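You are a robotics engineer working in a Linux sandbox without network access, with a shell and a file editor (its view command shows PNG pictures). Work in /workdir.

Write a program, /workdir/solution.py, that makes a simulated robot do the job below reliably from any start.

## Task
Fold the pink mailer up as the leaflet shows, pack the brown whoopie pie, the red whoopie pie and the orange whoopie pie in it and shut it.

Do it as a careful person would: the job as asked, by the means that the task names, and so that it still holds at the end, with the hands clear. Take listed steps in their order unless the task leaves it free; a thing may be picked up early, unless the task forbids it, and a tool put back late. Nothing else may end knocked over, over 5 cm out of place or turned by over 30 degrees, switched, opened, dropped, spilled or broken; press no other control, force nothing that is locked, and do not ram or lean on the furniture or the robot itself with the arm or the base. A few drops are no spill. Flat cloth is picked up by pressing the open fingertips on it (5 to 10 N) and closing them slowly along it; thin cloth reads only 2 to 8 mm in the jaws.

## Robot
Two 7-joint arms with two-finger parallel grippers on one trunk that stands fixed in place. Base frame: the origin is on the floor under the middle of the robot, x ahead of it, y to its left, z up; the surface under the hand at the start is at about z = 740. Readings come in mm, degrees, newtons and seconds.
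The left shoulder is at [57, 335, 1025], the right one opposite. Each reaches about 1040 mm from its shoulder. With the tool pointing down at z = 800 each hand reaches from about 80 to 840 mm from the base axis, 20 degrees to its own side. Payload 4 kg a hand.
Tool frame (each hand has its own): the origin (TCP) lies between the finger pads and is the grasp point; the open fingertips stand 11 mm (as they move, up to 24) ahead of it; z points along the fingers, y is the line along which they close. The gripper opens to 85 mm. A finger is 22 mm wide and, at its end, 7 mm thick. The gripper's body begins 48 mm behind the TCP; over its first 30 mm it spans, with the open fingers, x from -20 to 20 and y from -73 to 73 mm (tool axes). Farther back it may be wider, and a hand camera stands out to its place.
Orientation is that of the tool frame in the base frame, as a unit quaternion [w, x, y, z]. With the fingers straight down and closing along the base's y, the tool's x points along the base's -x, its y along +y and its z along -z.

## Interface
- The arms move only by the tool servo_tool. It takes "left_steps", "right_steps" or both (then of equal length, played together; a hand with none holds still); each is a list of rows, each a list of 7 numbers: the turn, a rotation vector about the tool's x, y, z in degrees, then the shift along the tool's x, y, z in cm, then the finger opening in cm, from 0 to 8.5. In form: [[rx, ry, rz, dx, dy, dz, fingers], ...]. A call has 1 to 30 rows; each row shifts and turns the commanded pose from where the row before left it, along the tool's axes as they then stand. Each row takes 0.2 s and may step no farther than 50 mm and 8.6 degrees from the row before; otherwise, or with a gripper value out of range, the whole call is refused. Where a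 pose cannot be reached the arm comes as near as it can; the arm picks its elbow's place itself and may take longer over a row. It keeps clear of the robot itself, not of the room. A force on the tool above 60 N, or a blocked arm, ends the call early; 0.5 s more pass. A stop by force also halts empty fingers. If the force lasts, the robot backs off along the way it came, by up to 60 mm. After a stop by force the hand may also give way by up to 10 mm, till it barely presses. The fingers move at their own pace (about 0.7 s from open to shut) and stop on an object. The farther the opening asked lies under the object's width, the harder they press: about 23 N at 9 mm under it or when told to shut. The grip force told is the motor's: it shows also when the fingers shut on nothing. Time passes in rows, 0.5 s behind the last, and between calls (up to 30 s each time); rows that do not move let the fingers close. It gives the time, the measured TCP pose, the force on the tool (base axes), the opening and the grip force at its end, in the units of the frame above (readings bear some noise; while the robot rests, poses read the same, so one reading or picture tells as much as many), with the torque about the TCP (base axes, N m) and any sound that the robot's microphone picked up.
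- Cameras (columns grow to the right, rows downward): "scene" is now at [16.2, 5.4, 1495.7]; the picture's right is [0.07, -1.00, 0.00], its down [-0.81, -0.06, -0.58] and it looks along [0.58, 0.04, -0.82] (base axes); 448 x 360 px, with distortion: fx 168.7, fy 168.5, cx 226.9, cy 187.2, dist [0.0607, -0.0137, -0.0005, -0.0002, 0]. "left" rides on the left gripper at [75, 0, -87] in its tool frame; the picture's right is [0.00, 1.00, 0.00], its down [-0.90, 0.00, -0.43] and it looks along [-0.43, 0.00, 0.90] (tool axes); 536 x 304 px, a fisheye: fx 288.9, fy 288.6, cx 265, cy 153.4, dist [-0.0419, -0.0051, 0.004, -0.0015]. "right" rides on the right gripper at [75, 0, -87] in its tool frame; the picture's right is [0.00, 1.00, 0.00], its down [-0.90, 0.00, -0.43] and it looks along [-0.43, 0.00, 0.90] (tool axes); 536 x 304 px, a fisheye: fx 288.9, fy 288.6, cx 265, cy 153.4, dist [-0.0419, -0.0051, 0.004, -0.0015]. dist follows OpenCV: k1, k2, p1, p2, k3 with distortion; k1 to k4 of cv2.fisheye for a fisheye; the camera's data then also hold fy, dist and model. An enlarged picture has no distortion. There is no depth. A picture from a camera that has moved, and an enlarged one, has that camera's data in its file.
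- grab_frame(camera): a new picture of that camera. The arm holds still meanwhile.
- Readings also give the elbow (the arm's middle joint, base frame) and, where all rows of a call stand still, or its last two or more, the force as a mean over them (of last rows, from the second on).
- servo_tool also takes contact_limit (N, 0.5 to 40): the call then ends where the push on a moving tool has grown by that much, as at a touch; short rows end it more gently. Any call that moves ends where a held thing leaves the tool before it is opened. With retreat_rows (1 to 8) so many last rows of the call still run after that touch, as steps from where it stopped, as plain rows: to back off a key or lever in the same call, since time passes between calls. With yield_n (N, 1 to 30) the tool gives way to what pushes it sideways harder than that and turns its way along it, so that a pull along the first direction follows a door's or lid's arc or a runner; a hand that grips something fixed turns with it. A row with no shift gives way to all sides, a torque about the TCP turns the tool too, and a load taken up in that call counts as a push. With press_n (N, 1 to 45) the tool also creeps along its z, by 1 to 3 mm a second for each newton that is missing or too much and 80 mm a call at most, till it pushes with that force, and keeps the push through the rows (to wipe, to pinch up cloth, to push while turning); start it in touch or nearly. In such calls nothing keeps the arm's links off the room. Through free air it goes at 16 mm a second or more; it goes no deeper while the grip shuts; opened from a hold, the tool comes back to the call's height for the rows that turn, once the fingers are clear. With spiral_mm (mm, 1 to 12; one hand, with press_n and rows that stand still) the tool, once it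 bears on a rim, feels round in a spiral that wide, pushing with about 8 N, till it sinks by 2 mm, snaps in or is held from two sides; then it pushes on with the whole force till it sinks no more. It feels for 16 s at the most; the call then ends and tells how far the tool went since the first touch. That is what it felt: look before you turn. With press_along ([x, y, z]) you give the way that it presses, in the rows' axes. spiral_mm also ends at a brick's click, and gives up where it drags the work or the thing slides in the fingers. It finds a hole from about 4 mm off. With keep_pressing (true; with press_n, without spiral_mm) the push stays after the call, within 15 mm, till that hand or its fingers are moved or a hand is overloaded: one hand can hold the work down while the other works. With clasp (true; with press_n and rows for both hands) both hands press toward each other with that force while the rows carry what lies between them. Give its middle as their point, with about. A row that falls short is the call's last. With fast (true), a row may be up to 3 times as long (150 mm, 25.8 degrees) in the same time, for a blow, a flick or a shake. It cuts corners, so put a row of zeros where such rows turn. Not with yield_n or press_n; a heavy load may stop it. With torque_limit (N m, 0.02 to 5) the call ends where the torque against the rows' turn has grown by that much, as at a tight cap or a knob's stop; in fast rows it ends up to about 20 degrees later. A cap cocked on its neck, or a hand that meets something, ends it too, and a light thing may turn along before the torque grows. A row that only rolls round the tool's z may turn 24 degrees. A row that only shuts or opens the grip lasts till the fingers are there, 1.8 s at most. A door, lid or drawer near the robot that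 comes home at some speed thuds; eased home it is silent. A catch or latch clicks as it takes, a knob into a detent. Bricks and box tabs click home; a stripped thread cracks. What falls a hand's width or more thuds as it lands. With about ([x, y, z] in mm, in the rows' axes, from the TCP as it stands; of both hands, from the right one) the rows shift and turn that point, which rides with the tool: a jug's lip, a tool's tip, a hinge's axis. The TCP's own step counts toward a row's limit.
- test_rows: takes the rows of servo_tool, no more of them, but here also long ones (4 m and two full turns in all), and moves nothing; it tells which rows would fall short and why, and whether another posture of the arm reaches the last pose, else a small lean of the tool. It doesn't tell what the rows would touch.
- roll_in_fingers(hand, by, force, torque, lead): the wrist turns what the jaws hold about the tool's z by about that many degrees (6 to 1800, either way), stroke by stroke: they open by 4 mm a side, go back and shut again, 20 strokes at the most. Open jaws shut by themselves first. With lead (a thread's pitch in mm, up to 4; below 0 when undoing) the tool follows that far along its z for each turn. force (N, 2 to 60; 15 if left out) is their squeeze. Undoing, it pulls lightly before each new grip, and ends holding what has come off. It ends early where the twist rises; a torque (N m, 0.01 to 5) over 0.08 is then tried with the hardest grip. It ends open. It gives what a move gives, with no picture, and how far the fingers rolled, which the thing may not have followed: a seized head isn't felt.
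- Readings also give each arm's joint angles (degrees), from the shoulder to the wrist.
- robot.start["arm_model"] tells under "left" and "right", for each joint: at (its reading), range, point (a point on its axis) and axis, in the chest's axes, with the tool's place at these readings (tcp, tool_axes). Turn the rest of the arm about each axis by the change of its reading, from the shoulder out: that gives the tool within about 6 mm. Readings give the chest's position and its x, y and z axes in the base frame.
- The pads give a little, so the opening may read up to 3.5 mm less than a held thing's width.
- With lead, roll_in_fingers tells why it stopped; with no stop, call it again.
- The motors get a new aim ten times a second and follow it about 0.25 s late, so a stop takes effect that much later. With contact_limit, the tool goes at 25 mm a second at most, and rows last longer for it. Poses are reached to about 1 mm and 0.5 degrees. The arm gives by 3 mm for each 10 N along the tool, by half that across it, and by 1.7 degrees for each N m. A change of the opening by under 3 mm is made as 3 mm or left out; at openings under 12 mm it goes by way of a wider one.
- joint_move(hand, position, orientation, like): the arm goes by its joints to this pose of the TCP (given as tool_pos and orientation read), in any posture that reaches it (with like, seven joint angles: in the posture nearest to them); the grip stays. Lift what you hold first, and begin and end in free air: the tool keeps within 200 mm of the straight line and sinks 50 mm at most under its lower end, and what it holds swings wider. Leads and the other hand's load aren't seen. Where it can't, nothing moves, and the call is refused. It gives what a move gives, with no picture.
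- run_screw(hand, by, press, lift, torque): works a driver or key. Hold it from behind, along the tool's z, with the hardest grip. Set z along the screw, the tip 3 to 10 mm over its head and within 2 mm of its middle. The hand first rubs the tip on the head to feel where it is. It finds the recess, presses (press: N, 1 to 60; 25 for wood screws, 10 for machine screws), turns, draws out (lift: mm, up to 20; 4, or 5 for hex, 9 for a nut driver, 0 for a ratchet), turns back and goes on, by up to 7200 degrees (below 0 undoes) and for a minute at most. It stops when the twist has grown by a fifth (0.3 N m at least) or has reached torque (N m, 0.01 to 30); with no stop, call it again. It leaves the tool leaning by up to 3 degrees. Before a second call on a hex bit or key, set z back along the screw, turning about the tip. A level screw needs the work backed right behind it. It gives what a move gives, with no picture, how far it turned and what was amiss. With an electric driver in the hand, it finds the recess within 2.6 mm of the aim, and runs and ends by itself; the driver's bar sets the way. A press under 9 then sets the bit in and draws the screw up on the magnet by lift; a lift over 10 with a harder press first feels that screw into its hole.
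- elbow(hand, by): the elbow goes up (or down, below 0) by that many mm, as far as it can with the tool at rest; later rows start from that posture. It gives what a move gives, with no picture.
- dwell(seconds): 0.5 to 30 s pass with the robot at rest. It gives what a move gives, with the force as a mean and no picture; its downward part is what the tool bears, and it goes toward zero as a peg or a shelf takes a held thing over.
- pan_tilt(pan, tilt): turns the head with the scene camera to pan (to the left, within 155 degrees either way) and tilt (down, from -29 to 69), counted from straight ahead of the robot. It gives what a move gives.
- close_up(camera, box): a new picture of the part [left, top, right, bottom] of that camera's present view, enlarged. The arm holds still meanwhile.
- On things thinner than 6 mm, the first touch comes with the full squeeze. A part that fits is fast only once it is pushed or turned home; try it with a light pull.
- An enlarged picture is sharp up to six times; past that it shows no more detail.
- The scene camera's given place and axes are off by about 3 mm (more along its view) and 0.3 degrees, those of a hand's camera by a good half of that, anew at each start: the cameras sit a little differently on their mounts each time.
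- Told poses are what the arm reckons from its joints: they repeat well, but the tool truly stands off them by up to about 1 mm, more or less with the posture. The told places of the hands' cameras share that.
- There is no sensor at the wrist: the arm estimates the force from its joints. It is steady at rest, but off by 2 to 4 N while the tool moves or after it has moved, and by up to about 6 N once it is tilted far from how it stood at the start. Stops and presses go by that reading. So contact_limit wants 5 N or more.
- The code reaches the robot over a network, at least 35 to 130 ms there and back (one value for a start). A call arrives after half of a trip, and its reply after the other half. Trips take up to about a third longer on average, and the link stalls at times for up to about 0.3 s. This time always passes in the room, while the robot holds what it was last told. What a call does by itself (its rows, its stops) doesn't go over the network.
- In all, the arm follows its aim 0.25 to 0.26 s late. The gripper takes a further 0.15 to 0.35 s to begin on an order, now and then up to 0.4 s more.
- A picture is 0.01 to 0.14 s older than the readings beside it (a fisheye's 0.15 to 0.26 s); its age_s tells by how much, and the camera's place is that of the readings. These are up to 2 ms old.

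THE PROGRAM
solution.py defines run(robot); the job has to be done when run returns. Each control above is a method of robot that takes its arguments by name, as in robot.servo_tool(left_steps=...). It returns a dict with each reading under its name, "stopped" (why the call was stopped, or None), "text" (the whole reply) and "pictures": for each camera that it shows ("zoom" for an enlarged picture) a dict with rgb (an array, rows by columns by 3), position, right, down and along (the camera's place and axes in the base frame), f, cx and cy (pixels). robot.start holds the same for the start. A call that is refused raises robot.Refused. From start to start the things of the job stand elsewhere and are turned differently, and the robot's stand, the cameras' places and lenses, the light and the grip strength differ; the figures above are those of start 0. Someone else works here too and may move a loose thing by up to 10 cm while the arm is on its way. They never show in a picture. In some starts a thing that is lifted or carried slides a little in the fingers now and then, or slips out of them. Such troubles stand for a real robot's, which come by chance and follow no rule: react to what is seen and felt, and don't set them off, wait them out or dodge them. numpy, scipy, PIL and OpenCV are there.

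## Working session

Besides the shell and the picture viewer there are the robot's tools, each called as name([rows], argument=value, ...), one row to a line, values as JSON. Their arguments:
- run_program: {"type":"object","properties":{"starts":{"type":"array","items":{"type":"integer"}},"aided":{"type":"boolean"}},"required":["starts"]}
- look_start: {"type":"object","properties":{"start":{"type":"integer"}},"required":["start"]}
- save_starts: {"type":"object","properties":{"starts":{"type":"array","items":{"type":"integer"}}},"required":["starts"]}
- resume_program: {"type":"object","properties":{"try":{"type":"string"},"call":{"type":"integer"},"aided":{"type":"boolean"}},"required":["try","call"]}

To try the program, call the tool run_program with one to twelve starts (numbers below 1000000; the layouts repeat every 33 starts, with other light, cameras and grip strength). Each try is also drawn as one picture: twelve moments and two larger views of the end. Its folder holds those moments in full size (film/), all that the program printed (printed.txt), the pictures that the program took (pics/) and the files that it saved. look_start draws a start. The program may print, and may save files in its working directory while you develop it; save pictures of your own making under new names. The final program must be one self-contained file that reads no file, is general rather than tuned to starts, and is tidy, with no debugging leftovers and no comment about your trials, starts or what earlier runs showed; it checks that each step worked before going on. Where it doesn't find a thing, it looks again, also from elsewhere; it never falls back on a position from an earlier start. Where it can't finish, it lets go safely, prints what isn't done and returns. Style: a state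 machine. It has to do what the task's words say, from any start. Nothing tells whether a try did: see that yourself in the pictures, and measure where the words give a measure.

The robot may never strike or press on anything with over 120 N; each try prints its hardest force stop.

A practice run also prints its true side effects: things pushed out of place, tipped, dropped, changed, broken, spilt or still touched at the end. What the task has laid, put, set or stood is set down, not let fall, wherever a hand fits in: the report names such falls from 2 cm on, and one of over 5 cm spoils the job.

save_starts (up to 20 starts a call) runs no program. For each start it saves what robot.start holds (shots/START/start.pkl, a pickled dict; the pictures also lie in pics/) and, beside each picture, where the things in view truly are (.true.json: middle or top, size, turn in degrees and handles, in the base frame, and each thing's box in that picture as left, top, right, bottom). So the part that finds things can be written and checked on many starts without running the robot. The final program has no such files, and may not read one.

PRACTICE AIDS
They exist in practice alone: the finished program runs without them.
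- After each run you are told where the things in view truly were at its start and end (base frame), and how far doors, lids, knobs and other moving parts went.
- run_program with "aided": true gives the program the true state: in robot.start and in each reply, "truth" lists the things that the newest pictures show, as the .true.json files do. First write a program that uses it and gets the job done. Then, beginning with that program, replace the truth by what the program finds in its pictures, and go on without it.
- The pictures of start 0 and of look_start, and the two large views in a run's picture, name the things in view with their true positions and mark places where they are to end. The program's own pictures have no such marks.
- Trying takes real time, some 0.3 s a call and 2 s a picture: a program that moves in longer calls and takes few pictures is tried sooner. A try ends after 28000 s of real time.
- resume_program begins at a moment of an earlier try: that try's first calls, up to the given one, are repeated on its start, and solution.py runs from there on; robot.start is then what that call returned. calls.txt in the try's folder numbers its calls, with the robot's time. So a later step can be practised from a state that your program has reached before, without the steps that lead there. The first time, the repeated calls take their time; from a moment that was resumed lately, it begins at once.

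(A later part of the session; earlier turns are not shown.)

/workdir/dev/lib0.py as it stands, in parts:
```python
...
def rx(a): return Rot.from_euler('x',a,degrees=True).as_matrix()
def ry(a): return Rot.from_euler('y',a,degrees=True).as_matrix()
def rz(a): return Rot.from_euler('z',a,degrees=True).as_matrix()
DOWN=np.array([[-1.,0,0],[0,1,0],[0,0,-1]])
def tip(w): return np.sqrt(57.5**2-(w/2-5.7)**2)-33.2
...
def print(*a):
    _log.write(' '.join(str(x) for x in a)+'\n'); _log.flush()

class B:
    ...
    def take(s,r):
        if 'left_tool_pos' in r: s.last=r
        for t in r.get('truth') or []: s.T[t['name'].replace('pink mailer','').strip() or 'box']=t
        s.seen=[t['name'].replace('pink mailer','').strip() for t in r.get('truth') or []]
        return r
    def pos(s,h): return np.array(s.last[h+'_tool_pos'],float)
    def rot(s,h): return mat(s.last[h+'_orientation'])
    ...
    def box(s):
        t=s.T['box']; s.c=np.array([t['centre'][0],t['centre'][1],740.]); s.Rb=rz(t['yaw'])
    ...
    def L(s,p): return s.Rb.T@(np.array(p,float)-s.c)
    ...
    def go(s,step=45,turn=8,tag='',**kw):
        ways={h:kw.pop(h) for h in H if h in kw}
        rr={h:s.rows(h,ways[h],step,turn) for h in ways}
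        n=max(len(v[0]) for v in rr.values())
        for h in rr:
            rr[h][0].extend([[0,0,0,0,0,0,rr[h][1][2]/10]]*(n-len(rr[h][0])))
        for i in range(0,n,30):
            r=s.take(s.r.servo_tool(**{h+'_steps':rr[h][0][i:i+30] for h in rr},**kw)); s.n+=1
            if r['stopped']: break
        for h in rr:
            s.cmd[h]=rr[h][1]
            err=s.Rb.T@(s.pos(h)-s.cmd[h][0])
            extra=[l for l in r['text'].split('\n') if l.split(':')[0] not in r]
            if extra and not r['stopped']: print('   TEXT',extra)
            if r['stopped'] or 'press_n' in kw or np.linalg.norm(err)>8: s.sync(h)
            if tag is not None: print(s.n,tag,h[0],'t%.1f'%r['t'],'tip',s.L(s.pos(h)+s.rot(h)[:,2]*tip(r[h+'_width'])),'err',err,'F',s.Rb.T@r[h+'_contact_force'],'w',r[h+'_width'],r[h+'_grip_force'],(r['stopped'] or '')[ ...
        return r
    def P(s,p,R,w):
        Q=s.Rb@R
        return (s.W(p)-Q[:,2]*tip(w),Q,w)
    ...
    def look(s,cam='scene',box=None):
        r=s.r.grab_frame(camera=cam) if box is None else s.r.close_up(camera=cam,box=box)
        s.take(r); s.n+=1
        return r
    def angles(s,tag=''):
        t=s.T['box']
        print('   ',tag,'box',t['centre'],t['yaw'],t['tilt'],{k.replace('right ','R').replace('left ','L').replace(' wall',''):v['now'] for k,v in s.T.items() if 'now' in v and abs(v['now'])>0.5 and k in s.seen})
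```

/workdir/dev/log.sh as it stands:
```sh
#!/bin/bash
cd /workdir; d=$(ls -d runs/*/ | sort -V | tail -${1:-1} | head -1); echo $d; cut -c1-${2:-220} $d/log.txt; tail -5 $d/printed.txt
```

run_program(starts=[3], aided=true)

```text
start 3: the program ran to its end; ended at 68 s after 44 calls; force stops 0; side effects: pie box is still touched; picture: runs/007_start3/film.png
truly, at the start (base frame, mm): pink mailer middle [462.0, -62.0, 741.0], turned -93.0 degrees; brown whoopie pie middle [711.0, 137.0, 766.0], turned 81.0 degrees; pink mailer inside top [466.0, -63.0, 743.0], turned -93.0 degrees; red whoopie pie middle [704.0, 221.0, 766.0], turned 95.0 degrees; orange whoopie pie middle [698.0, 305.0, 766.0], turned 109.0 degrees; pink mailer left inner wall middle [473.0, 134.0, 741.0], turned to -0.0 degrees (shut 90.0, open 0.0); pink mailer left wall top middle [471.0, 102.0, 741.0], turned to -0.0 degrees (shut 90.0, open 0.0); serving board middle [704.0, 221.0, 745.0], turned 95.0 degrees; pink mailer left outer wall middle [469.0, 70.0, 741.0], turned to -0.0 degrees (shut 90.0, open 0.0); pink mailer left back ear middle [548.0, 55.0, 741.0], turned to 0.0 degrees (shut 90.0, open 0.0); pink mailer right outer wall middle [454.0, -195.0, 741.0], turned to -0.0 degrees (shut 90.0, open 0.0); pink mailer right front ear middle [375.0, -180.0, 741.0], turned to -0.0 degrees (shut 90.0, open 0.0); pink mailer right wall top middle [452.0, -227.0, 741.0], turned to -0.0 degrees (shut 90.0, open 0.0); pink mailer front wall middle [381.0, -58.0, 741.0], turned to 0.0 degrees (shut 90.0, open 0.0); pink mailer right back ear middle [533.0, -189.0, 741.0], turned to 0.0 degrees (shut 90.0, open 0.0); pink mailer left front ear middle [390.0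, 64.0, 741.0], turned to -0.0 degrees (shut 90.0, open 0.0)
truly, at the end (base frame, mm): pink mailer middle [464.0, -64.0, 741.0], turned -93.0 degrees; brown whoopie pie middle [711.0, 137.0, 766.0], turned 81.0 degrees; pink mailer inside top [468.0, -64.0, 743.0], turned -93.0 degrees; red whoopie pie middle [704.0, 221.0, 766.0], turned 95.0 degrees; orange whoopie pie middle [698.0, 305.0, 766.0], turned 109.0 degrees; pink mailer left outer wall middle [470.0, 68.0, 742.0], turned to 0.1 degrees (shut 90.0, open 0.0); pink mailer left back ear middle [549.0, 54.0, 742.0], turned to 0.0 degrees (shut 90.0, open 0.0); pink mailer front wall middle [383.0, -60.0, 742.0], turned to 0.5 degrees (shut 90.0, open 0.0); pink mailer back wall middle [544.0, -68.0, 741.0], turned to 0.0 degrees (shut 90.0, open 0.0); pink mailer right front ear middle [378.0, -182.0, 742.0], turned to -0.0 degrees (shut 90.0, open 0.0); pink mailer left wall top middle [472.0, 100.0, 742.0], turned to -0.0 degrees (shut 90.0, open 0.0); pink mailer left front ear middle [391.0, 62.0, 742.0], turned to 0.0 degrees (shut 90.0, open 0.0); pink mailer right outer wall middle [457.0, -196.0, 742.0], turned to 0.0 degrees (shut 90.0, open 0.0); pink mailer left inner wall middle [474.0, 132.0, 742.0], turned to -0.0 degrees (shut 90.0, open 0.0); pink mailer left lid wing middle [629.0, 40.0, 741.0], turned to 0.0 degrees (shut 90.0, open 0.0); pink mailer right wall top middle [455.0, -229.0, 742.0], turned to -0.0 degrees (shut 90.0, open 0.0)
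truly, parts that move: pink mailer left inner wall turns from 90 (shut) to 0 (open) degrees: -0 at the start, -0 to -0 on the way, -0 at the end; pink mailer left wall top turns from 90 (shut) to 0 (open) degrees: -0 at the start, -0 to -0 on the way, -0 at the end; pink mailer left outer wall turns from 90 (shut) to 0 (open) degrees: -0 at the start, -0 to 0.1 on the way, 0.1 at the end; pink mailer left back ear turns from 90 (shut) to 0 (open) degrees: 0 at the start, 0 to 0 on the way, 0 at the end; pink mailer right outer wall turns from 90 (shut) to 0 (open) degrees: -0 at the start, -0 to -0 on the way, 0 at the end; pink mailer right front ear turns from 90 (shut) to 0 (open) degrees: -0 at the start, -0 to -0 on the way, -0 at the end; pink mailer right wall top turns from 90 (shut) to 0 (open) degrees: -0 at the start, -0 to -0 on the way, -0 at the end; pink mailer front wall turns from 90 (shut) to 0 (open) degrees: 0 at the start, 0 to 0.5 on the way, 0.5 at the end
```

```bash
cd /workdir; dev/log.sh 1 170
```

```text
runs/007_start3/
1 over l t2.1 tip [-59.8  24.  100. ] err [ 0.3 -0.9  0. ] F [-2.6  0.1  0.1] w 0.0 32.4 
1 over r t2.1 tip [  59.9 -126.3  100.4] err [-0.  -0.3  0.4] F [ 1.9 -0.1  0.7] w 0.0 34.9 
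2 low l t3.3 tip [-59.7  24.7  15. ] err [ 0.4 -0.2  0. ] F [-3.3  0.2  0.5] w 0.0 33.0 
2 low r t3.3 tip [  60.3 -124.2    9.8] err [ 0.4 -0.2 -0.2] F [ 1.8 -0.9  1.2] w 0.0 35.9 
3 touch l t4.7 tip [-59.8  25.    4.5] err [0.2 0.1 9.5] F [-3.9  0.6  1.3] w 0.0 32.4 stopped in row 4 (left hand): the force on the too
4 press l t6.9 tip [-59.4  25.3   2.8] err [ 0.3  0.2 -1.7] F [-8.4 -3.8 19.8] w 0.0 32.7 
5 z r t8.1 tip [  59.7 -124.6   -0.2] err [-0.3 -0.6  0.1] F [ 0.3 -1.4  3.2] w 0.0 35.1 
6 edge r t9.2 tip [  61.3 -119.4    0.4] err [ 1.3 -1.4  0.7] F [ 1.9 -6.5  2.5] w 0.0 33.8 
7 30 r t11.0 tip [  60.  -111.6   28.2] err [ 0.  -0.1  0.7] F [ 0.7 -1.5  1.1] w 0.0 35.4 
    30 box [463.0, -64.0, 741.0] -93.0 0 {}
9 60 r t12.8 tip [ 60.3 -92.1  49.3] err [ 0.3 -0.2  0.7] F [ 0.6 -2.2 -0.3] w 0.0 35.9 
    60 box [463.0, -64.0, 741.0] -93.0 0 {}
11 75 r t14.2 tip [ 60.2 -76.3  48.5] err [0.3 0.  1. ] F [ 0.5 -2.2 -0.4] w 0.0 34.9 
    held box [463.0, -64.0, 741.0] -93.0 0 {}
13 back r t16.1 tip [  60.2 -110.    13.1] err [ 0.2 -0.7  0.6] F [0.8 0.4 1.5] w 0.0 35.7 
    free box [463.0, -64.0, 741.0] -93.0 0 {}
16 90 r t19.3 tip [ 60.  -64.5  49.8] err [ 0.1 -0.5  0.3] F [ 1.  -1.  -0.7] w 0.0 35.6 
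    held box [463.0, -64.0, 741.0] -93.0 0 {}
18 back r t21.5 tip [  60.3 -108.8   17. ] err [ 0.4 -0.8  0.5] F [0.2 1.8 1.7] w 0.0 35.4 
    free box [463.0, -64.0, 741.0] -93.0 0 {}
21 105 r t24.8 tip [ 60.  -51.5  48.8] err [ 0.1 -0.   0.5] F [ 1.9 -2.   3.2] w 0.0 35.9 
    held box [463.0, -64.0, 741.0] -93.0 0 {}
23 back r t26.9 tip [  60.2 -102.6   27.7] err [ 0.3 -0.  -0.1] F [ 1.1 -0.4  0.8] w 0.0 34.9 
    free box [463.0, -64.0, 741.0] -93.0 0 {}
26 120 r t30.3 tip [ 60.8 -40.2  44.1] err [ 0.9 -0.5  0.3] F [ 0.4 -1.1 -0.2] w 0.0 35.2 
    held box [463.0, -64.0, 741.0] -93.0 0 {}
28 back r t32.3 tip [ 60.2 -94.6  38.2] err [ 0.2 -0.2  0.9] F [1.7 2.3 0.3] w 0.0 35.2 
    free box [463.0, -64.0, 741.0] -93.0 0 {}
31 135 r t35.7 tip [ 60.  -29.5  36.9] err [0.  0.1 0.4] F [-0.2 -0.9  1.8] w 0.0 35.5 
    held box [463.0, -64.0, 741.0] -93.0 0 {}
33 back r t37.8 tip [ 60.4 -84.3  45.4] err [ 0.5 -0.2  1. ] F [1.1 0.8 0.8] w 0.0 35.2 
    free box [463.0, -64.0, 741.0] -93.0 0 {}
36 150 r t41.2 tip [ 59.6 -22.2  27.9] err [-0.4 -0.5  1.1] F [ 1.7 -0.8  0.4] w 0.0 35.3 
    held box [463.0, -64.0, 741.0] -93.0 0 {}
38 back r t43.2 tip [ 60.6 -72.7  50. ] err [ 0.7 -0.5  1.5] F [-0.8  1.2 -1. ] w 0.0 35.7 
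    free box [463.0, -64.0, 741.0] -93.0 0 {}
41 back r t47.5 tip [ 60.4 -80.9  46.6] err [ 0.4 -0.6  0.5] F [ 0.1 -0.8  1. ] w 0.0 35.5 
    free box [463.0, -64.0, 741.0] -93.0 0 {}
    20s box [464.0, -64.0, 741.0] -93.0 0 {}
real 53.20808005332947
```

```bash
cd /workdir; cat > dev/e3.py <<'E'
def run(robot):
    b=B(robot); b.box(); t0=time.time()
    D0=rz(90)@DOWN
    Lh=ry(-25)@D0
    D1=DOWN   # closing along Y, camera toward -X
    D1=rz(180)@DOWN # camera toward +X
    b.go(left=[b.P([-60,25,100],Lh,0)],right=[b.P([60,-126,100],D1,0)],tag='over')
    b.go(left=[b.P([-60,25,15],Lh,0)],right=[b.P([60,-122,10],D1,0)],tag='low')
    b.go(left=[b.P([-60,25,-5],Lh,0)],contact_limit=6,step=4,tag='touch')
    b.go(left=[b.cmd['left']]*8,press_n=30,keep_pressing=True,press_along=list(b.rot('left').T@[0,0,-1.]),tag='press')
    b.go(right=[b.P([60,-122,-0.5],D1,0)],step=4,tag='z')
    def at(th,r,off=1.5):
        t=np.radians(th)
        return b.P([60,-51.5-r*np.cos(t)-off*np.sin(t)-6.5,max(-0.5,1.5+r*np.sin(t)-off*np.cos(t))],D1,0)
    def see(tag):
        b.look(box=[190,170,290,250]); b.angles(tag)
        return b.T['front wall']['now']
    b.go(right=[at(0,54,2)],step=2,tag='edge')
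    for a in (3,6,10,20):
        b.go(right=[at(a,54,2)],tag=str(a)); now=see('')
    if now<8: return
    b.go(right=[at(a,54,2) for a in range(25,61,5)],tag='60'); see('60')
    for th in (75,90,105,120,135,150):
        b.go(right=[at(a,48) for a in range(th-15,th+1,5)],step=20,tag=str(th)); see('held')
        b.go(right=[at(a,48) for a in range(th-10,max(10,th-75),-10)],step=20,tag='back'); see('free')
        b.go(right=[at(a,48) for a in range(max(10,th-75),th-10,10)],step=20,tag=None)
    b.go(right=[at(a,48) for a in range(140,60,-10)],step=20,tag='back'); see('free')
    b.take(robot.dwell(seconds=20)); see('20s')
    print('real',time.time()-t0)
E
cat dev/lib0.py dev/e3.py > solution.py
```

```text
(no output)
```

run_program(starts=[3], aided=true)

```text
start 3: the program ran to its end; ended at 14 s after 14 calls; force stops 0; side effects: pie box is still touched; picture: runs/008_start3/film.png
truly, at the start (base frame, mm): pink mailer middle [462.0, -62.0, 741.0], turned -93.0 degrees; brown whoopie pie middle [711.0, 137.0, 766.0], turned 81.0 degrees; pink mailer inside top [466.0, -63.0, 743.0], turned -93.0 degrees; red whoopie pie middle [704.0, 221.0, 766.0], turned 95.0 degrees; orange whoopie pie middle [698.0, 305.0, 766.0], turned 109.0 degrees; pink mailer left inner wall middle [473.0, 134.0, 741.0], turned to -0.0 degrees (shut 90.0, open 0.0); pink mailer left wall top middle [471.0, 102.0, 741.0], turned to -0.0 degrees (shut 90.0, open 0.0); serving board middle [704.0, 221.0, 745.0], turned 95.0 degrees; pink mailer left outer wall middle [469.0, 70.0, 741.0], turned to -0.0 degrees (shut 90.0, open 0.0); pink mailer left back ear middle [548.0, 55.0, 741.0], turned to 0.0 degrees (shut 90.0, open 0.0); pink mailer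 right outer wall middle [454.0, -195.0, 741.0], turned to -0.0 degrees (shut 90.0, open 0.0); pink mailer right front ear middle [375.0, -180.0, 741.0], turned to -0.0 degrees (shut 90.0, open 0.0); pink mailer right wall top middle [452.0, -227.0, 741.0], turned to -0.0 degrees (shut 90.0, open 0.0); pink mailer front wall middle [381.0, -58.0, 741.0], turned to 0.0 degrees (shut 90.0, open 0.0); pink mailer right back ear middle [533.0, -189.0, 741.0], turned to 0.0 degrees (shut 90.0, open 0.0); pink mailer left front ear middle [390.0, 64.0, 741.0], turned to -0.0 degrees (shut 90.0, open 0.0)
truly, at the end (base frame, mm): pink mailer middle [462.0, -63.0, 741.0], turned -93.0 degrees; brown whoopie pie middle [711.0, 137.0, 766.0], turned 81.0 degrees; pink mailer inside top [466.0, -63.0, 743.0], turned -93.0 degrees; red whoopie pie middle [704.0, 221.0, 766.0], turned 95.0 degrees; orange whoopie pie middle [698.0, 305.0, 766.0], turned 109.0 degrees; pink mailer left outer wall middle [470.0, 69.0, 741.0], turned to 0.0 degrees (shut 90.0, open 0.0); pink mailer left back ear middle [548.0, 55.0, 741.0], turned to 0.1 degrees (shut 90.0, open 0.0); pink mailer front wall middle [382.0, -58.0, 742.0], turned to 0.0 degrees (shut 90.0, open 0.0); pink mailer right front ear middle [376.0, -180.0, 742.0], turned to -0.0 degrees (shut 90.0, open 0.0); pink mailer back wall middle [542.0, -68.0, 741.0], turned to 0.0 degrees (shut 90.0, open 0.0); pink mailer left wall top middle [472.0, 102.0, 742.0], turned to -0.0 degrees (shut 90.0, open 0.0); pink mailer left front ear middle [390.0, 64.0, 742.0], turned to 0.0 degrees (shut 90.0, open 0.0); pink mailer left inner wall middle [474.0, 133.0, 742.0], turned to -0.0 degrees (shut 90.0, open 0.0); pink mailer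 right outer wall middle [454.0, -195.0, 742.0], turned to 0.0 degrees (shut 90.0, open 0.0); pink mailer left lid wing middle [628.0, 41.0, 742.0], turned to 0.0 degrees (shut 90.0, open 0.0); pink mailer lid middle [621.0, -72.0, 742.0], turned to -0.0 degrees (shut 90.0, open 0.0)
truly, parts that move: pink mailer left inner wall turns from 90 (shut) to 0 (open) degrees: -0 at the start, -0 to -0 on the way, -0 at the end; pink mailer left wall top turns from 90 (shut) to 0 (open) degrees: -0 at the start, -0 to -0 on the way, -0 at the end; pink mailer left outer wall turns from 90 (shut) to 0 (open) degrees: -0 at the start, -0 to -0 on the way, 0 at the end; pink mailer left back ear turns from 90 (shut) to 0 (open) degrees: 0 at the start, 0 to 0.1 on the way, 0.1 at the end; pink mailer right outer wall turns from 90 (shut) to 0 (open) degrees: -0 at the start, -0 to -0 on the way, 0 at the end; pink mailer right front ear turns from 90 (shut) to 0 (open) degrees: -0 at the start, -0 to -0 on the way, -0 at the end; pink mailer right wall top turns from 90 (shut) to 0 (open) degrees: -0 at the start, -0 to -0 on the way, -0 at the end; pink mailer front wall turns from 90 (shut) to 0 (open) degrees: 0 at the start, 0 to 0 on the way, 0 at the end
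```

```bash
cd /workdir; dev/log.sh 1 170
```

```text
runs/008_start3/
1 over l t2.8 tip [-60.   24.4 100.4] err [ 0.1 -0.4  0.4] F [-3.  -0.1  0.2] w 0.0 32.4 
1 over r t2.8 tip [  59.9 -126.6  101. ] err [-0.1 -0.7  1. ] F [0.9 0.1 1.3] w 0.0 32.6 
2 low l t4.1 tip [-59.3  24.4  15.2] err [ 0.8 -0.5  0.2] F [-2.4  0.4 -0.3] w 0.0 33.0 
2 low r t4.1 tip [  59.6 -122.8   10.7] err [-0.4 -0.9  0.7] F [ 1.7 -0.7  1.1] w 0.0 33.5 
3 touch l t5.7 tip [-60.3  25.2   4.4] err [-0.3  0.3  9.4] F [-2.7 -0.2  2.4] w 0.0 32.4 stopped in row 5 (left hand): the force on the too
4 press l t7.8 tip [-60.1  25.4   3. ] err [ 0.1  0.  -1.5] F [-9.9 -6.9 29.5] w 0.0 32.3 
5 z r t9.0 tip [  59.6 -123.1    0.5] err [-0.5 -1.2  1. ] F [ 3.1 -1.3  2.7] w 0.0 32.7 
6 edge r t10.5 tip [  59.9 -114.5    2.3] err [-0.1 -2.5  2.8] F [ 2.4 -3.6  4.5] w 0.0 33.5 
7 3 r t11.3 tip [  59.7 -113.5    3.4] err [-0.4 -1.6  1.1] F [ 1.3 -0.6  1.1] w 0.0 32.3 
     box [462.0, -63.0, 741.0] -93.0 0 {}
9 6 r t12.1 tip [  59.6 -112.6    6. ] err [-0.4 -0.8  0.8] F [-0.3 -1.7  1.5] w 0.0 33.1 
     box [462.0, -63.0, 741.0] -93.0 0 {}
11 10 r t12.9 tip [  60.1 -113.1    9.7] err [ 0.1 -1.7  0.8] F [-0.2 -1.6  0.8] w 0.0 32.9 
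     box [462.0, -63.0, 741.0] -93.0 0 {}
13 20 r t13.8 tip [  59.6 -110.9   19.5] err [-0.4 -1.6  1.4] F [ 0.  -2.4 -0.4] w 0.0 32.8 
     box [462.0, -63.0, 741.0] -93.0 0 {}
```

```bash
cd /workdir; cat > dev/e4.py <<'E'
def run(robot):
    b=B(robot); b.box(); t0=time.time()
    D0=rz(90)@DOWN
    Lh=ry(-25)@D0
    D1=rz(180)@DOWN # camera toward +X
    b.go(left=[b.P([-60,25,100],Lh,0)],right=[b.P([60,-126,100],D1,0)],tag='over')
    b.go(left=[b.P([-60,25,15],Lh,0)],right=[b.P([60,-122,10],D1,0)],tag='low')
    b.go(left=[b.P([-60,25,-5],Lh,0)],contact_limit=6,step=4,tag='touch')
    b.go(left=[b.cmd['left']]*8,press_n=35,keep_pressing=True,press_along=list(b.rot('left').T@[0,0,-1.]),tag='press')
    def st():
        r=b.last; p=b.L(b.pos('right')+b.rot('right')[:,2]*tip(0)); F=b.Rb.T@r['right_contact_force']
        return 'y%.1f z%.1f Fy%.1f Fz%.1f |'%(p[1],p[2],F[1],F[2])
    for name,R0,half in (('face',D1,6.5),('side',D0,11)):
      for tilt in (0,8,-8):
        for depth,pre in ((-2,3),(-2,6),(-4,5)):
            if tilt and pre==3: continue
            R=rx(tilt)@R0
            def at(y,z):  # leading bottom edge at y; lowest corner at z
                return b.P([60,y-half*np.cos(np.radians(tilt)),z+half*abs(np.sin(np.radians(tilt)))],R,0)
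            b.go(right=[at(-114,10)],tag=None); out=[]
            b.go(right=[at(-114,depth)],step=5,tag=None); out.append(st())
            b.go(right=[at(-109.3+pre,depth)],step=1.5,tag=None); out.append(st())
            b.go(right=[at(-109.3+pre,3)],step=1.5,tag=None); out.append(st())
            b.go(right=[at(-108.8+pre,8)],step=1.5,tag=None); out.append(st())
            b.look(box=[190,170,290,250])
            print(name,tilt,depth,pre,*out,b.T['front wall']['now'],b.T['box']['centre'])
            b.go(right=[at(-108.8+pre,8),at(-114,8)],tag=None)
    print('real',time.time()-t0)
E
cat dev/lib0.py dev/e4.py > solution.py
```

```text
(no output)
```

run_program(starts=[4], aided=true)

```text
start 4: the program ran to its end; ended at 125 s after 102 calls; force stops 0; side effects: pie box is still touched; picture: runs/009_start4/film.png
truly, at the start (base frame, mm): pink mailer middle [575.0, -121.0, 742.0], turned -96.0 degrees; brown whoopie pie middle [496.0, 225.0, 766.0], turned -40.0 degrees; pink mailer inside top [579.0, -122.0, 743.0], turned -96.0 degrees; red whoopie pie middle [572.0, 188.0, 766.0], turned -26.0 degrees; orange whoopie pie middle [647.0, 151.0, 766.0], turned -12.0 degrees; pink mailer front wall middle [495.0, -113.0, 742.0], turned to -0.0 degrees (shut 90.0, open 0.0); pink mailer right front ear middle [483.0, -234.0, 742.0], turned to -0.0 degrees (shut 90.0, open 0.0); pink mailer right outer wall middle [561.0, -253.0, 742.0], turned to 0.0 degrees (shut 90.0, open 0.0); pink mailer right wall top middle [557.0, -285.0, 742.0], turned to -0.0 degrees (shut 90.0, open 0.0); pink mailer back wall middle [655.0, -130.0, 742.0], turned to -0.0 degrees (shut 90.0, open 0.0); pink mailer right back ear middle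 [640.0, -251.0, 742.0], turned to -0.0 degrees (shut 90.0, open 0.0); pink mailer right inner wall middle [554.0, -316.0, 742.0], turned to -0.0 degrees (shut 90.0, open 0.0); pink mailer left front ear middle [509.0, 9.0, 742.0], turned to -0.0 degrees (shut 90.0, open 0.0); serving board middle [572.0, 188.0, 745.0], turned -26.0 degrees; pink mailer left outer wall middle [589.0, 11.0, 742.0], turned to 0.0 degrees (shut 90.0, open 0.0); pink mailer left back ear middle [666.0, -8.0, 742.0], turned to 0.0 degrees (shut 90.0, open 0.0)
truly, at the end (base frame, mm): pink mailer middle [579.0, -125.0, 741.0], turned -96.0 degrees; brown whoopie pie middle [496.0, 225.0, 766.0], turned -40.0 degrees; pink mailer inside top [583.0, -125.0, 743.0], turned -96.0 degrees; red whoopie pie middle [572.0, 188.0, 766.0], turned -26.0 degrees; orange whoopie pie middle [647.0, 151.0, 766.0], turned -12.0 degrees; pink mailer left outer wall middle [593.0, 7.0, 742.0], turned to 0.1 degrees (shut 90.0, open 0.0); pink mailer left back ear middle [670.0, -11.0, 742.0], turned to 0.1 degrees (shut 90.0, open 0.0); pink mailer front wall middle [499.0, -117.0, 742.0], turned to 1.2 degrees (shut 90.0, open 0.0); pink mailer right front ear middle [488.0, -239.0, 742.0], turned to -0.0 degrees (shut 90.0, open 0.0); pink mailer back wall middle [660.0, -133.0, 741.0], turned to 0.0 degrees (shut 90.0, open 0.0); pink mailer left wall top middle [596.0, 39.0, 742.0], turned to -0.0 degrees (shut 90.0, open 0.0); pink mailer left front ear middle [513.0, 5.0, 742.0], turned to 0.0 degrees (shut 90.0, open 0.0); pink mailer left inner wall middle [599.0, 70.0, 742.0], turned to -0.0 degrees (shut 90.0, open 0.0); pink mailer left lid wing middle [750.0, -28.0, 742.0], turned to 0.0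 degrees (shut 90.0, open 0.0); pink mailer right outer wall middle [566.0, -257.0, 742.0], turned to 0.1 degrees (shut 90.0, open 0.0); pink mailer lid middle [738.0, -141.0, 742.0], turned to -0.0 degrees (shut 90.0, open 0.0)
truly, parts that move: pink mailer front wall turns from 90 (shut) to 0 (open) degrees: -0 at the start, -0 to 2.3 on the way, 1.2 at the end; pink mailer right front ear turns from 90 (shut) to 0 (open) degrees: -0 at the start, -0 to -0 on the way, -0 at the end; pink mailer right outer wall turns from 90 (shut) to 0 (open) degrees: 0 at the start, 0 to 0.2 on the way, 0.1 at the end; pink mailer right wall top turns from 90 (shut) to 0 (open) degrees: -0 at the start, -0 to -0 on the way, -0 at the end; pink mailer back wall turns from 90 (shut) to 0 (open) degrees: -0 at the start, -0 to 0.1 on the way, 0 at the end; pink mailer right back ear turns from 90 (shut) to 0 (open) degrees: -0 at the start, -0 to -0 on the way, -0 at the end; pink mailer right inner wall turns from 90 (shut) to 0 (open) degrees: -0 at the start, -0 to -0 on the way, -0 at the end; pink mailer left front ear turns from 90 (shut) to 0 (open) degrees: -0 at the start, -0 to -0 on the way, 0 at the end
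```

```bash
cd /workdir; dev/log.sh 1 200
```

```text
runs/009_start4/
1 over l t2.8 tip [-60.2  25.3  99.9] err [-0.2  0.2 -0.1] F [0.5 0.6 1.7] w 0.0 17.2 
1 over r t2.8 tip [  59.4 -126.2   99.7] err [-0.5 -0.2 -0.3] F [0.2 0.3 0.9] w 0.0 17.0 
2 low l t4.0 tip [-59.8  24.5  14.5] err [ 0.2 -0.6 -0.5] F [0.6 0.6 1.1] w 0.0 17.0 
2 low r t4.0 tip [  60.1 -122.6    9.4] err [ 0.1 -0.5 -0.6] F [ 0.6 -0.9  0.3] w 0.0 17.0 
3 touch l t5.6 tip [-60.   25.3   4.5] err [0.  0.2 9.5] F [1.4 1.  2.3] w 0.0 17.2 stopped in row 5 (left hand): the force on the too
4 press l t7.8 tip [-59.7  26.    2.9] err [ 0.   0.6 -1.7] F [-5.9 -9.  34.6] w 0.0 17.0 
face 0 -2 3 y-121.8 z0.2 Fy-1.3 Fz5.8 | y-114.6 z0.3 Fy-3.0 Fz3.8 | y-113.9 z3.2 Fy0.0 Fz-1.9 | y-113.4 z7.5 Fy-0.2 Fz-1.2 | 0.9 [576.0, -122.0, 741.0]
face 0 -2 6 y-121.2 z0.3 Fy-1.5 Fz7.6 | y-114.0 z0.2 Fy-7.7 Fz6.8 | y-112.8 z1.6 Fy-3.1 Fz-0.9 | y-111.0 z7.3 Fy0.1 Fz-0.9 | 1.0 [577.0, -123.0, 741.0]
face 0 -4 5 y-121.6 z-0.0 Fy-2.3 Fz11.5 | y-115.2 z-0.0 Fy-8.8 Fz12.9 | y-112.0 z1.5 Fy-2.5 Fz-0.9 | y-111.8 z7.1 Fy-0.8 Fz-0.8 | 0.9 [577.0, -123.0, 741.0]
face 8 -2 6 y-122.2 z0.5 Fy-1.8 Fz8.0 | y-113.3 z0.4 Fy-5.9 Fz7.8 | y-111.3 z2.4 Fy-1.9 Fz0.6 | y-111.2 z7.3 Fy-1.0 Fz-0.9 | 0.9 [578.0, -123.0, 741.0]
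face 8 -4 5 y-122.4 z0.6 Fy-3.2 Fz14.2 | y-115.5 z0.4 Fy-7.8 Fz13.8 | y-111.6 z2.4 Fy-1.0 Fz0.3 | y-110.6 z7.0 Fy-0.8 Fz-0.1 | 0.9 [578.0, -124.0, 741.0]
face -8 -2 6 y-122.8 z1.7 Fy0.9 Fz0.6 | y-118.6 z0.8 Fy-1.3 Fz1.5 | y-118.6 z2.8 Fy-1.7 Fz0.0 | y-118.4 z9.2 Fy-0.2 Fz0.1 | 0.9 [578.0, -124.0, 741.0]
face -8 -4 5 y-118.3 z8.4 Fy-0.3 Fz0.4 | y-118.2 z5.7 Fy-0.4 Fz0.1 | y-117.5 z6.2 Fy-0.7 Fz-0.1 | y-117.6 z10.5 Fy0.8 Fz-1.5 | 0.9 [578.0, -124.0, 741.0]
side 0 -2 3 y-124.5 z0.3 Fy-0.3 Fz5.5 | y-118.9 z0.2 Fy-3.9 Fz3.8 | y-117.3 z2.9 Fy-0.3 Fz-1.4 | y-116.6 z7.6 Fy-0.2 Fz-1.6 | 0.9 [578.0, -124.0, 741.0]
side 0 -2 6 y-125.3 z0.2 Fy-2.9 Fz7.1 | y-116.2 z-0.0 Fy-5.2 Fz7.6 | y-115.8 z1.5 Fy-3.0 Fz-1.1 | y-113.7 z7.8 Fy-0.0 Fz-1.1 | 1.0 [579.0, -124.0, 741.0]
side 0 -4 5 y-125.0 z-0.0 Fy-0.8 Fz13.1 | y-117.9 z-0.0 Fy-5.8 Fz12.1 | y-115.7 z1.7 Fy-1.0 Fz-0.4 | y-114.9 z7.5 Fy-0.6 Fz-1.3 | 1.3 [579.0, -124.0, 741.0]
side 8 -2 6 y-125.3 z1.6 Fy-1.6 Fz8.1 | y-117.2 z1.5 Fy-5.6 Fz8.8 | y-115.1 z3.6 Fy-0.8 Fz0.6 | y-114.3 z8.4 Fy-0.2 Fz-0.2 | 1.3 [579.0, -125.0, 741.0]
side 8 -4 5 y-125.3 z1.3 Fy-3.2 Fz12.2 | y-118.3 z1.6 Fy-8.4 Fz12.3 | y-115.4 z3.2 Fy-1.2 Fz0.7 | y-114.7 z8.0 Fy-0.7 Fz0.1 | 1.3 [579.0, -125.0, 741.0]
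side -8 -2 6 y-124.8 z1.4 Fy-0.9 Fz7.0 | y-116.4 z1.5 Fy-6.7 Fz9.3 | y-115.2 z2.5 Fy-2.2 Fz-0.1 | y-113.7 z8.9 Fy-0.3 Fz-1.2 | 1.2 [579.0, -125.0, 741.0]
side -8 -4 5 y-125.5 z1.4 Fy-1.4 Fz10.4 | y-118.6 z1.5 Fy-7.5 Fz12.5 | y-115.7 z3.6 Fy-0.1 Fz0.3 | y-115.2 z8.8 Fy-0.8 Fz-0.6 | 1.2 [579.0, -125.0, 741.0]
real 86.84361505508423
```

```bash
cd /workdir; cat > dev/e4.py <<'E'
def run(robot):
    b=B(robot); b.box(); t0=time.time()
    D0=rz(90)@DOWN
    Lh=ry(-25)@D0
    D1=rz(180)@DOWN # camera toward +X
    b.go(left=[b.P([-60,25,100],Lh,0)],right=[b.P([60,-126,100],D1,0)],tag=None)
    b.go(left=[b.P([-60,25,15],Lh,0)],right=[b.P([60,-122,10],D1,0)],tag=None)
    b.go(left=[b.P([-60,25,-5],Lh,0)],contact_limit=6,step=4,tag=None)
    b.go(left=[b.cmd['left']]*8,press_n=35,keep_pressing=True,press_along=list(b.rot('left').T@[0,0,-1.]),tag='press')
    def tp(): return b.L(b.pos('right')+b.rot('right')[:,2]*tip(0))
    def see(tag):
        b.look(box=[190,150,290,230]); b.angles(tag)
        return b.T['front wall']['now']
    al=list((b.Rb@D1).T@b.Rb@[0,1.,0])
    for f in (7,10,14):
        b.go(right=[b.P([60,-119,10],D1,0)],tag=None)
        b.go(right=[b.P([60,-119,-1],D1,0)],step=5,tag='z')
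        b.go(right=[b.cmd['right']]*8,press_n=f,press_along=al,tag='push %d'%f); see('')
        p=tp()
        b.go(right=[b.P(p+[0,0,8],D1,0)],step=1.5,press_n=f,press_along=al,tag='lift'); now=see('')
        if now>4: break
        b.go(right=[b.P(tp()+[0,-8,0],D1,0)],tag=None)
    else: return
    b.go(right=[b.P(tp()+[0,3,12],D1,0)],step=2,press_n=f,press_along=al,tag='lift'); now=see('')
    b.go(right=[b.P(tp()+[0,7,12],D1,0)],step=2,press_n=f,press_along=al,tag='lift'); now=see('')
    b.box()
    def at(th,r,off=1.5):
        t=np.radians(th)
        return b.P([60,-51.5-r*np.cos(t)-off*np.sin(t)-6.5,max(-0.5,1.5+r*np.sin(t)-off*np.cos(t))],D1,0)
    b.go(right=[at(a,52,2) for a in np.linspace(now+4,60,6)],tag='60'); now=see('60')
    if now<45: return
    for th in (75,90,105,120,135,150):
        b.go(right=[at(a,48) for a in range(th-15,th+1,5)],step=20,tag=str(th)); see('held')
        b.go(right=[at(a,48) for a in range(th-10,max(10,th-75),-10)],step=20,tag=None); see('free')
        b.go(right=[at(a,48) for a in range(max(10,th-75),th-10,10)],step=20,tag=None)
    b.go(right=[at(a,48) for a in range(140,60,-10)],step=20,tag=None); see('free')
    b.take(robot.dwell(seconds=20)); see('20s')
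    print('real',time.time()-t0)
E
cat dev/lib0.py dev/e4.py > solution.py
```

```text
(no output)
```

run_program(starts=[4], aided=true)

```text
start 4: the program ran to its end; ended at 26 s after 25 calls; force stops 0; side effects: pie box is still touched; picture: runs/010_start4/film.png
truly, at the start (base frame, mm): pink mailer middle [575.0, -121.0, 742.0], turned -96.0 degrees; brown whoopie pie middle [496.0, 225.0, 766.0], turned -40.0 degrees; pink mailer inside top [579.0, -122.0, 743.0], turned -96.0 degrees; red whoopie pie middle [572.0, 188.0, 766.0], turned -26.0 degrees; orange whoopie pie middle [647.0, 151.0, 766.0], turned -12.0 degrees; pink mailer front wall middle [495.0, -113.0, 742.0], turned to -0.0 degrees (shut 90.0, open 0.0); pink mailer right front ear middle [483.0, -234.0, 742.0], turned to -0.0 degrees (shut 90.0, open 0.0); pink mailer right outer wall middle [561.0, -253.0, 742.0], turned to 0.0 degrees (shut 90.0, open 0.0); pink mailer right wall top middle [557.0, -285.0, 742.0], turned to -0.0 degrees (shut 90.0, open 0.0); pink mailer back wall middle [655.0, -130.0, 742.0], turned to -0.0 degrees (shut 90.0, open 0.0); pink mailer right back ear middle [640.0, -251.0, 742.0], turned to -0.0 degrees (shut 90.0, open 0.0); pink mailer right inner wall middle [554.0, -316.0, 742.0], turned to -0.0 degrees (shut 90.0, open 0.0); pink mailer left front ear middle [509.0, 9.0, 742.0], turned to -0.0 degrees (shut 90.0, open 0.0); serving board middle [572.0, 188.0, 745.0], turned -26.0 degrees; pink mailer left outer wall middle [589.0, 11.0, 742.0], turned to 0.0 degrees (shut 90.0, open 0.0); pink mailer left back ear middle [666.0, -8.0, 742.0], turned to 0.0 degrees (shut 90.0, open 0.0)
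truly, at the end (base frame, mm): pink mailer middle [580.0, -124.0, 741.0], turned -94.0 degrees; brown whoopie pie middle [496.0, 225.0, 766.0], turned -40.0 degrees; pink mailer inside top [584.0, -125.0, 743.0], turned -94.0 degrees; red whoopie pie middle [572.0, 188.0, 766.0], turned -26.0 degrees; orange whoopie pie middle [647.0, 151.0, 766.0], turned -12.0 degrees; pink mailer front wall middle [500.0, -118.0, 742.0], turned to 0.0 degrees (shut 90.0, open 0.0); pink mailer left outer wall middle [590.0, 8.0, 742.0], turned to 0.1 degrees (shut 90.0, open 0.0); pink mailer left back ear middle [668.0, -8.0, 742.0], turned to 0.1 degrees (shut 90.0, open 0.0); pink mailer right front ear middle [492.0, -240.0, 742.0], turned to 0.0 degrees (shut 90.0, open 0.0); pink mailer back wall middle [661.0, -131.0, 742.0], turned to 0.1 degrees (shut 90.0, open 0.0); pink mailer left wall top middle [593.0, 40.0, 742.0], turned to -0.0 degrees (shut 90.0, open 0.0); pink mailer left front ear middle [511.0, 4.0, 742.0], turned to 0.0 degrees (shut 90.0, open 0.0); pink mailer left inner wall middle [595.0, 71.0, 742.0], turned to -0.0 degrees (shut 90.0, open 0.0); pink mailer left lid wing middle [748.0, -24.0, 742.0], turned to -0.0 degrees (shut 90.0, open 0.0); pink mailer right outer wall middle [570.0, -257.0, 742.0], turned to 0.3 degrees (shut 90.0, open 0.0); pink mailer lid middle [739.0, -136.0, 742.0], turned to -0.0 degrees (shut 90.0, open 0.0)
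truly, parts that move: pink mailer front wall turns from 90 (shut) to 0 (open) degrees: -0 at the start, -0 to 0.8 on the way, 0 at the end; pink mailer right front ear turns from 90 (shut) to 0 (open) degrees: -0 at the start, -0 to -0 on the way, 0 at the end; pink mailer right outer wall turns from 90 (shut) to 0 (open) degrees: 0 at the start, 0 to 0.3 on the way, 0.3 at the end; pink mailer right wall top turns from 90 (shut) to 0 (open) degrees: -0 at the start, -0 to -0 on the way, -0 at the end; pink mailer back wall turns from 90 (shut) to 0 (open) degrees: -0 at the start, -0 to 0.1 on the way, 0.1 at the end; pink mailer right back ear turns from 90 (shut) to 0 (open) degrees: -0 at the start, -0 to -0 on the way, -0 at the end; pink mailer right inner wall turns from 90 (shut) to 0 (open) degrees: -0 at the start, -0 to -0 on the way, -0 at the end; pink mailer left front ear turns from 90 (shut) to 0 (open) degrees: -0 at the start, -0 to -0 on the way, 0 at the end
```

```bash
cd /workdir; dev/log.sh 1 200
```

```text
runs/010_start4/
4 press l t7.8 tip [-59.6  26.    2.9] err [ 0.1  0.6 -1.7] F [-6.2 -9.6 34.7] w 0.0 17.0 
6 z r t9.7 tip [  60.3 -120.4    0.2] err [ 0.3 -1.4  1.2] F [-0.2  0.2  3.3] w 0.0 17.2 
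7 push 7 r t11.8 tip [  60.  -114.     0.1] err [0.  5.2 1.1] F [ 1.4 -6.1  3.2] w 0.0 16.8 
     box [576.0, -122.0, 741.0] -96.0 0 {}
9 lift r t13.7 tip [  59.9 -108.7    6.6] err [-0.1  5.2 -1.5] F [ 1.3 -1.8 -1.1] w 0.0 17.3 
     box [578.0, -123.0, 741.0] -95.0 0 {'front': 0.8}
13 z r t17.2 tip [  60.  -118.8    0.2] err [-0.   0.1  1.2] F [ 0.4 -2.2  5.3] w 0.0 17.3 
14 push 10 r t19.3 tip [  60.3 -109.9   -0. ] err [0.3 9.3 1. ] F [-1.  -7.2  5.2] w 0.0 17.3 
     box [579.0, -124.0, 741.0] -95.0 0 {'front': 0.7}
16 lift r t20.1 tip [  61.9 -108.     0.1] err [ 1.7  1.9 -7.9] F [-1.6 -3.9  7.3] w 0.0 16.7 
     box [580.0, -124.0, 741.0] -94.0 0 {}
20 z r t22.9 tip [  58.6 -117.6   -0. ] err [-1.4  1.4  1. ] F [-0.3 -1.   8.1] w 0.0 17.0 
21 push 14 r t24.2 tip [  58.7 -109.2   -0. ] err [-1.3  9.8  1. ] F [ 0.2 -6.3  9. ] w 0.0 16.8 
     box [580.0, -124.0, 741.0] -94.0 0 {}
23 lift r t25.1 tip [  59.4 -108.     0.2] err [ 0.8  1.1 -7.8] F [ 0.3 -3.7  8.1] w 0.0 16.8 
     box [580.0, -124.0, 741.0] -94.0 0 {}
```

```bash
cd /workdir; python3 - <<'E'
s=open('dev/lib0.py').read()
s=s.replace("extra=[l for l in r['text'].split('\\n') if l.split(':')[0] not in r]","extra=[l for l in r['text'].split('\\n') if not l.startswith(('left_','right_','t:','chest','head pan','left joints allow','right joints allow'))]")
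open('dev/lib0.py','w').write(s)
E
cat > dev/e5.py <<'E'
def run(robot):
    b=B(robot); b.box(); t0=time.time()
    D0=rz(90)@DOWN
    Lh=ry(-25)@D0
    def tp(): return b.L(b.pos('right')+b.rot('right')[:,2]*tip(0))
    def see(tag):
        b.look(box=[195,160,315,255]); b.angles(tag)
        return b.T['front wall']['now']
    R=rx(40)@rz(180)@DOWN
    b.go(left=[b.P([-60,25,100],Lh,0)],right=[b.P([60,-140,100],R,0)],tag='over')
    b.go(left=[b.P([-60,25,15],Lh,0)],right=[b.P([60,-130,-10],R,0)],tag='low')
    b.go(left=[b.P([-60,25,-5],Lh,0)],contact_limit=6,step=4,tag=None)
    b.go(left=[b.cmd['left']]*8,press_n=20,keep_pressing=True,press_along=list(b.rot('left').T@[0,0,-1.]),tag='press')
    see('')
    def at(th,r,off=1.5):
        t=np.radians(th)
        return b.P(np.array([60,-51.5-r*np.cos(t)-off*np.sin(t),1.5+r*np.sin(t)-off*np.cos(t)])-6.5*np.array([0,np.cos(np.radians(40)),np.sin(np.radians(40))]),R,0)
    b.go(right=[at(-10,52)],step=5,tag='under')
    for th in (5,15,30,45,60,75,90,105,120,135,150):
        b.go(right=[at(a,50) for a in range(max(-10,th-15),th+1,5)],step=20,tag=str(th)); see('held')
        lo=max(-10,th-70)
        b.go(right=[at(a,50) for a in range(th-10,lo-1,-10)],step=20,tag=None); see('free')
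        if th-10>lo: b.go(right=[at(a,50) for a in range(lo,th-10,10)],step=20,tag=None)
    b.go(right=[at(a,48) for a in range(140,60,-10)],step=20,tag=None); see('free')
    b.take(robot.dwell(seconds=20)); see('20s')
    print('real',time.time()-t0)
E
cat dev/lib0.py dev/e5.py > solution.py
```

```text
(no output)
```

run_program(starts=[32], aided=true)

```text
start 32: the program ran to its end; ended at 60 s after 65 calls; force stops 0; side effects: pie box is still touched; picture: runs/011_start32/film.png
truly, at the start (base frame, mm): pink mailer middle [422.0, -79.0, 742.0], turned -88.0 degrees; brown whoopie pie middle [748.0, 186.0, 767.0], turned -156.0 degrees; pink mailer inside top [426.0, -79.0, 743.0], turned -88.0 degrees; red whoopie pie middle [682.0, 135.0, 768.0], turned -142.0 degrees; orange whoopie pie middle [615.0, 84.0, 769.0], turned -128.0 degrees; pink mailer right back ear middle [505.0, -199.0, 742.0], turned to -0.0 degrees (shut 90.0, open 0.0); pink mailer right outer wall middle [426.0, -212.0, 742.0], turned to 0.0 degrees (shut 90.0, open 0.0); pink mailer right wall top middle [427.0, -244.0, 742.0], turned to 0.0 degrees (shut 90.0, open 0.0); pink mailer right lid wing middle [585.0, -188.0, 742.0], turned to 0.0 degrees (shut 90.0, open 0.0); pink mailer right inner wall middle [427.0, -275.0, 742.0], turned to 0.0 degrees (shut 90.0, open 0.0); pink mailer left inner wall middle [417.0, 117.0, 742.0], turned to -0.0 degrees (shut 90.0, open 0.0); pink mailer back wall middle [503.0, -77.0, 742.0], turned to -0.0 degrees (shut 90.0, open 0.0); pink mailer left wall top middle [418.0, 86.0, 742.0], turned to -0.0 degrees (shut 90.0, open 0.0); pink mailer lid middle [582.0, -75.0, 742.0], turned to -0.0 degrees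 (shut 90.0, open 0.0); pink mailer right front ear middle [346.0, -204.0, 741.0], turned to 0.0 degrees (shut 90.0, open 0.0); pink mailer left back ear middle [498.0, 45.0, 742.0], turned to 0.0 degrees (shut 90.0, open 0.0)
truly, at the end (base frame, mm): pink mailer middle [423.0, -80.0, 741.0], turned -88.0 degrees; brown whoopie pie middle [748.0, 186.0, 767.0], turned -156.0 degrees; pink mailer inside top [427.0, -80.0, 743.0], turned -88.0 degrees; red whoopie pie middle [682.0, 135.0, 768.0], turned -142.0 degrees; orange whoopie pie middle [616.0, 84.0, 769.0], turned -128.0 degrees; pink mailer left outer wall middle [419.0, 52.0, 742.0], turned to 0.0 degrees (shut 90.0, open 0.0); pink mailer left back ear middle [499.0, 45.0, 742.0], turned to 0.0 degrees (shut 90.0, open 0.0); pink mailer front wall middle [343.0, -82.0, 742.0], turned to 0.0 degrees (shut 90.0, open 0.0); pink mailer back wall middle [504.0, -78.0, 742.0], turned to 0.0 degrees (shut 90.0, open 0.0); pink mailer right front ear middle [347.0, -205.0, 742.0], turned to -0.0 degrees (shut 90.0, open 0.0); pink mailer left wall top middle [418.0, 85.0, 742.0], turned to -0.0 degrees (shut 90.0, open 0.0); pink mailer right outer wall middle [427.0, -212.0, 742.0], turned to 0.0 degrees (shut 90.0, open 0.0); pink mailer left front ear middle [340.0, 40.0, 742.0], turned to 0.0 degrees (shut 90.0, open 0.0); pink mailer left inner wall middle [417.0, 116.0, 742.0], turned to -0.0 degrees (shut 90.0, open 0.0); pink mailer right wall top middle [428.0, -245.0, 742.0], turned to -0.0 degrees (shut 90.0, open 0.0); pink mailer left lid wing middle [579.0, 38.0, 741.0], turned to -0.0 degrees (shut 90.0, open 0.0)
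truly, parts that move: pink mailer right back ear turns from 90 (shut) to 0 (open) degrees: -0 at the start, -0 to -0 on the way, -0 at the end; pink mailer right outer wall turns from 90 (shut) to 0 (open) degrees: 0 at the start, 0 to 0 on the way, 0 at the end; pink mailer right wall top turns from 90 (shut) to 0 (open) degrees: 0 at the start, 0 to 0 on the way, -0 at the end; pink mailer right lid wing turns from 90 (shut) to 0 (open) degrees: 0 at the start, 0 to 0 on the way, 0 at the end; pink mailer right inner wall turns from 90 (shut) to 0 (open) degrees: 0 at the start, 0 to 0 on the way, 0 at the end; pink mailer left inner wall turns from 90 (shut) to 0 (open) degrees: -0 at the start, -0 to -0 on the way, -0 at the end; pink mailer back wall turns from 90 (shut) to 0 (open) degrees: -0 at the start, -0 to -0 on the way, 0 at the end; pink mailer left wall top turns from 90 (shut) to 0 (open) degrees: -0 at the start, -0 to -0 on the way, -0 at the end
```

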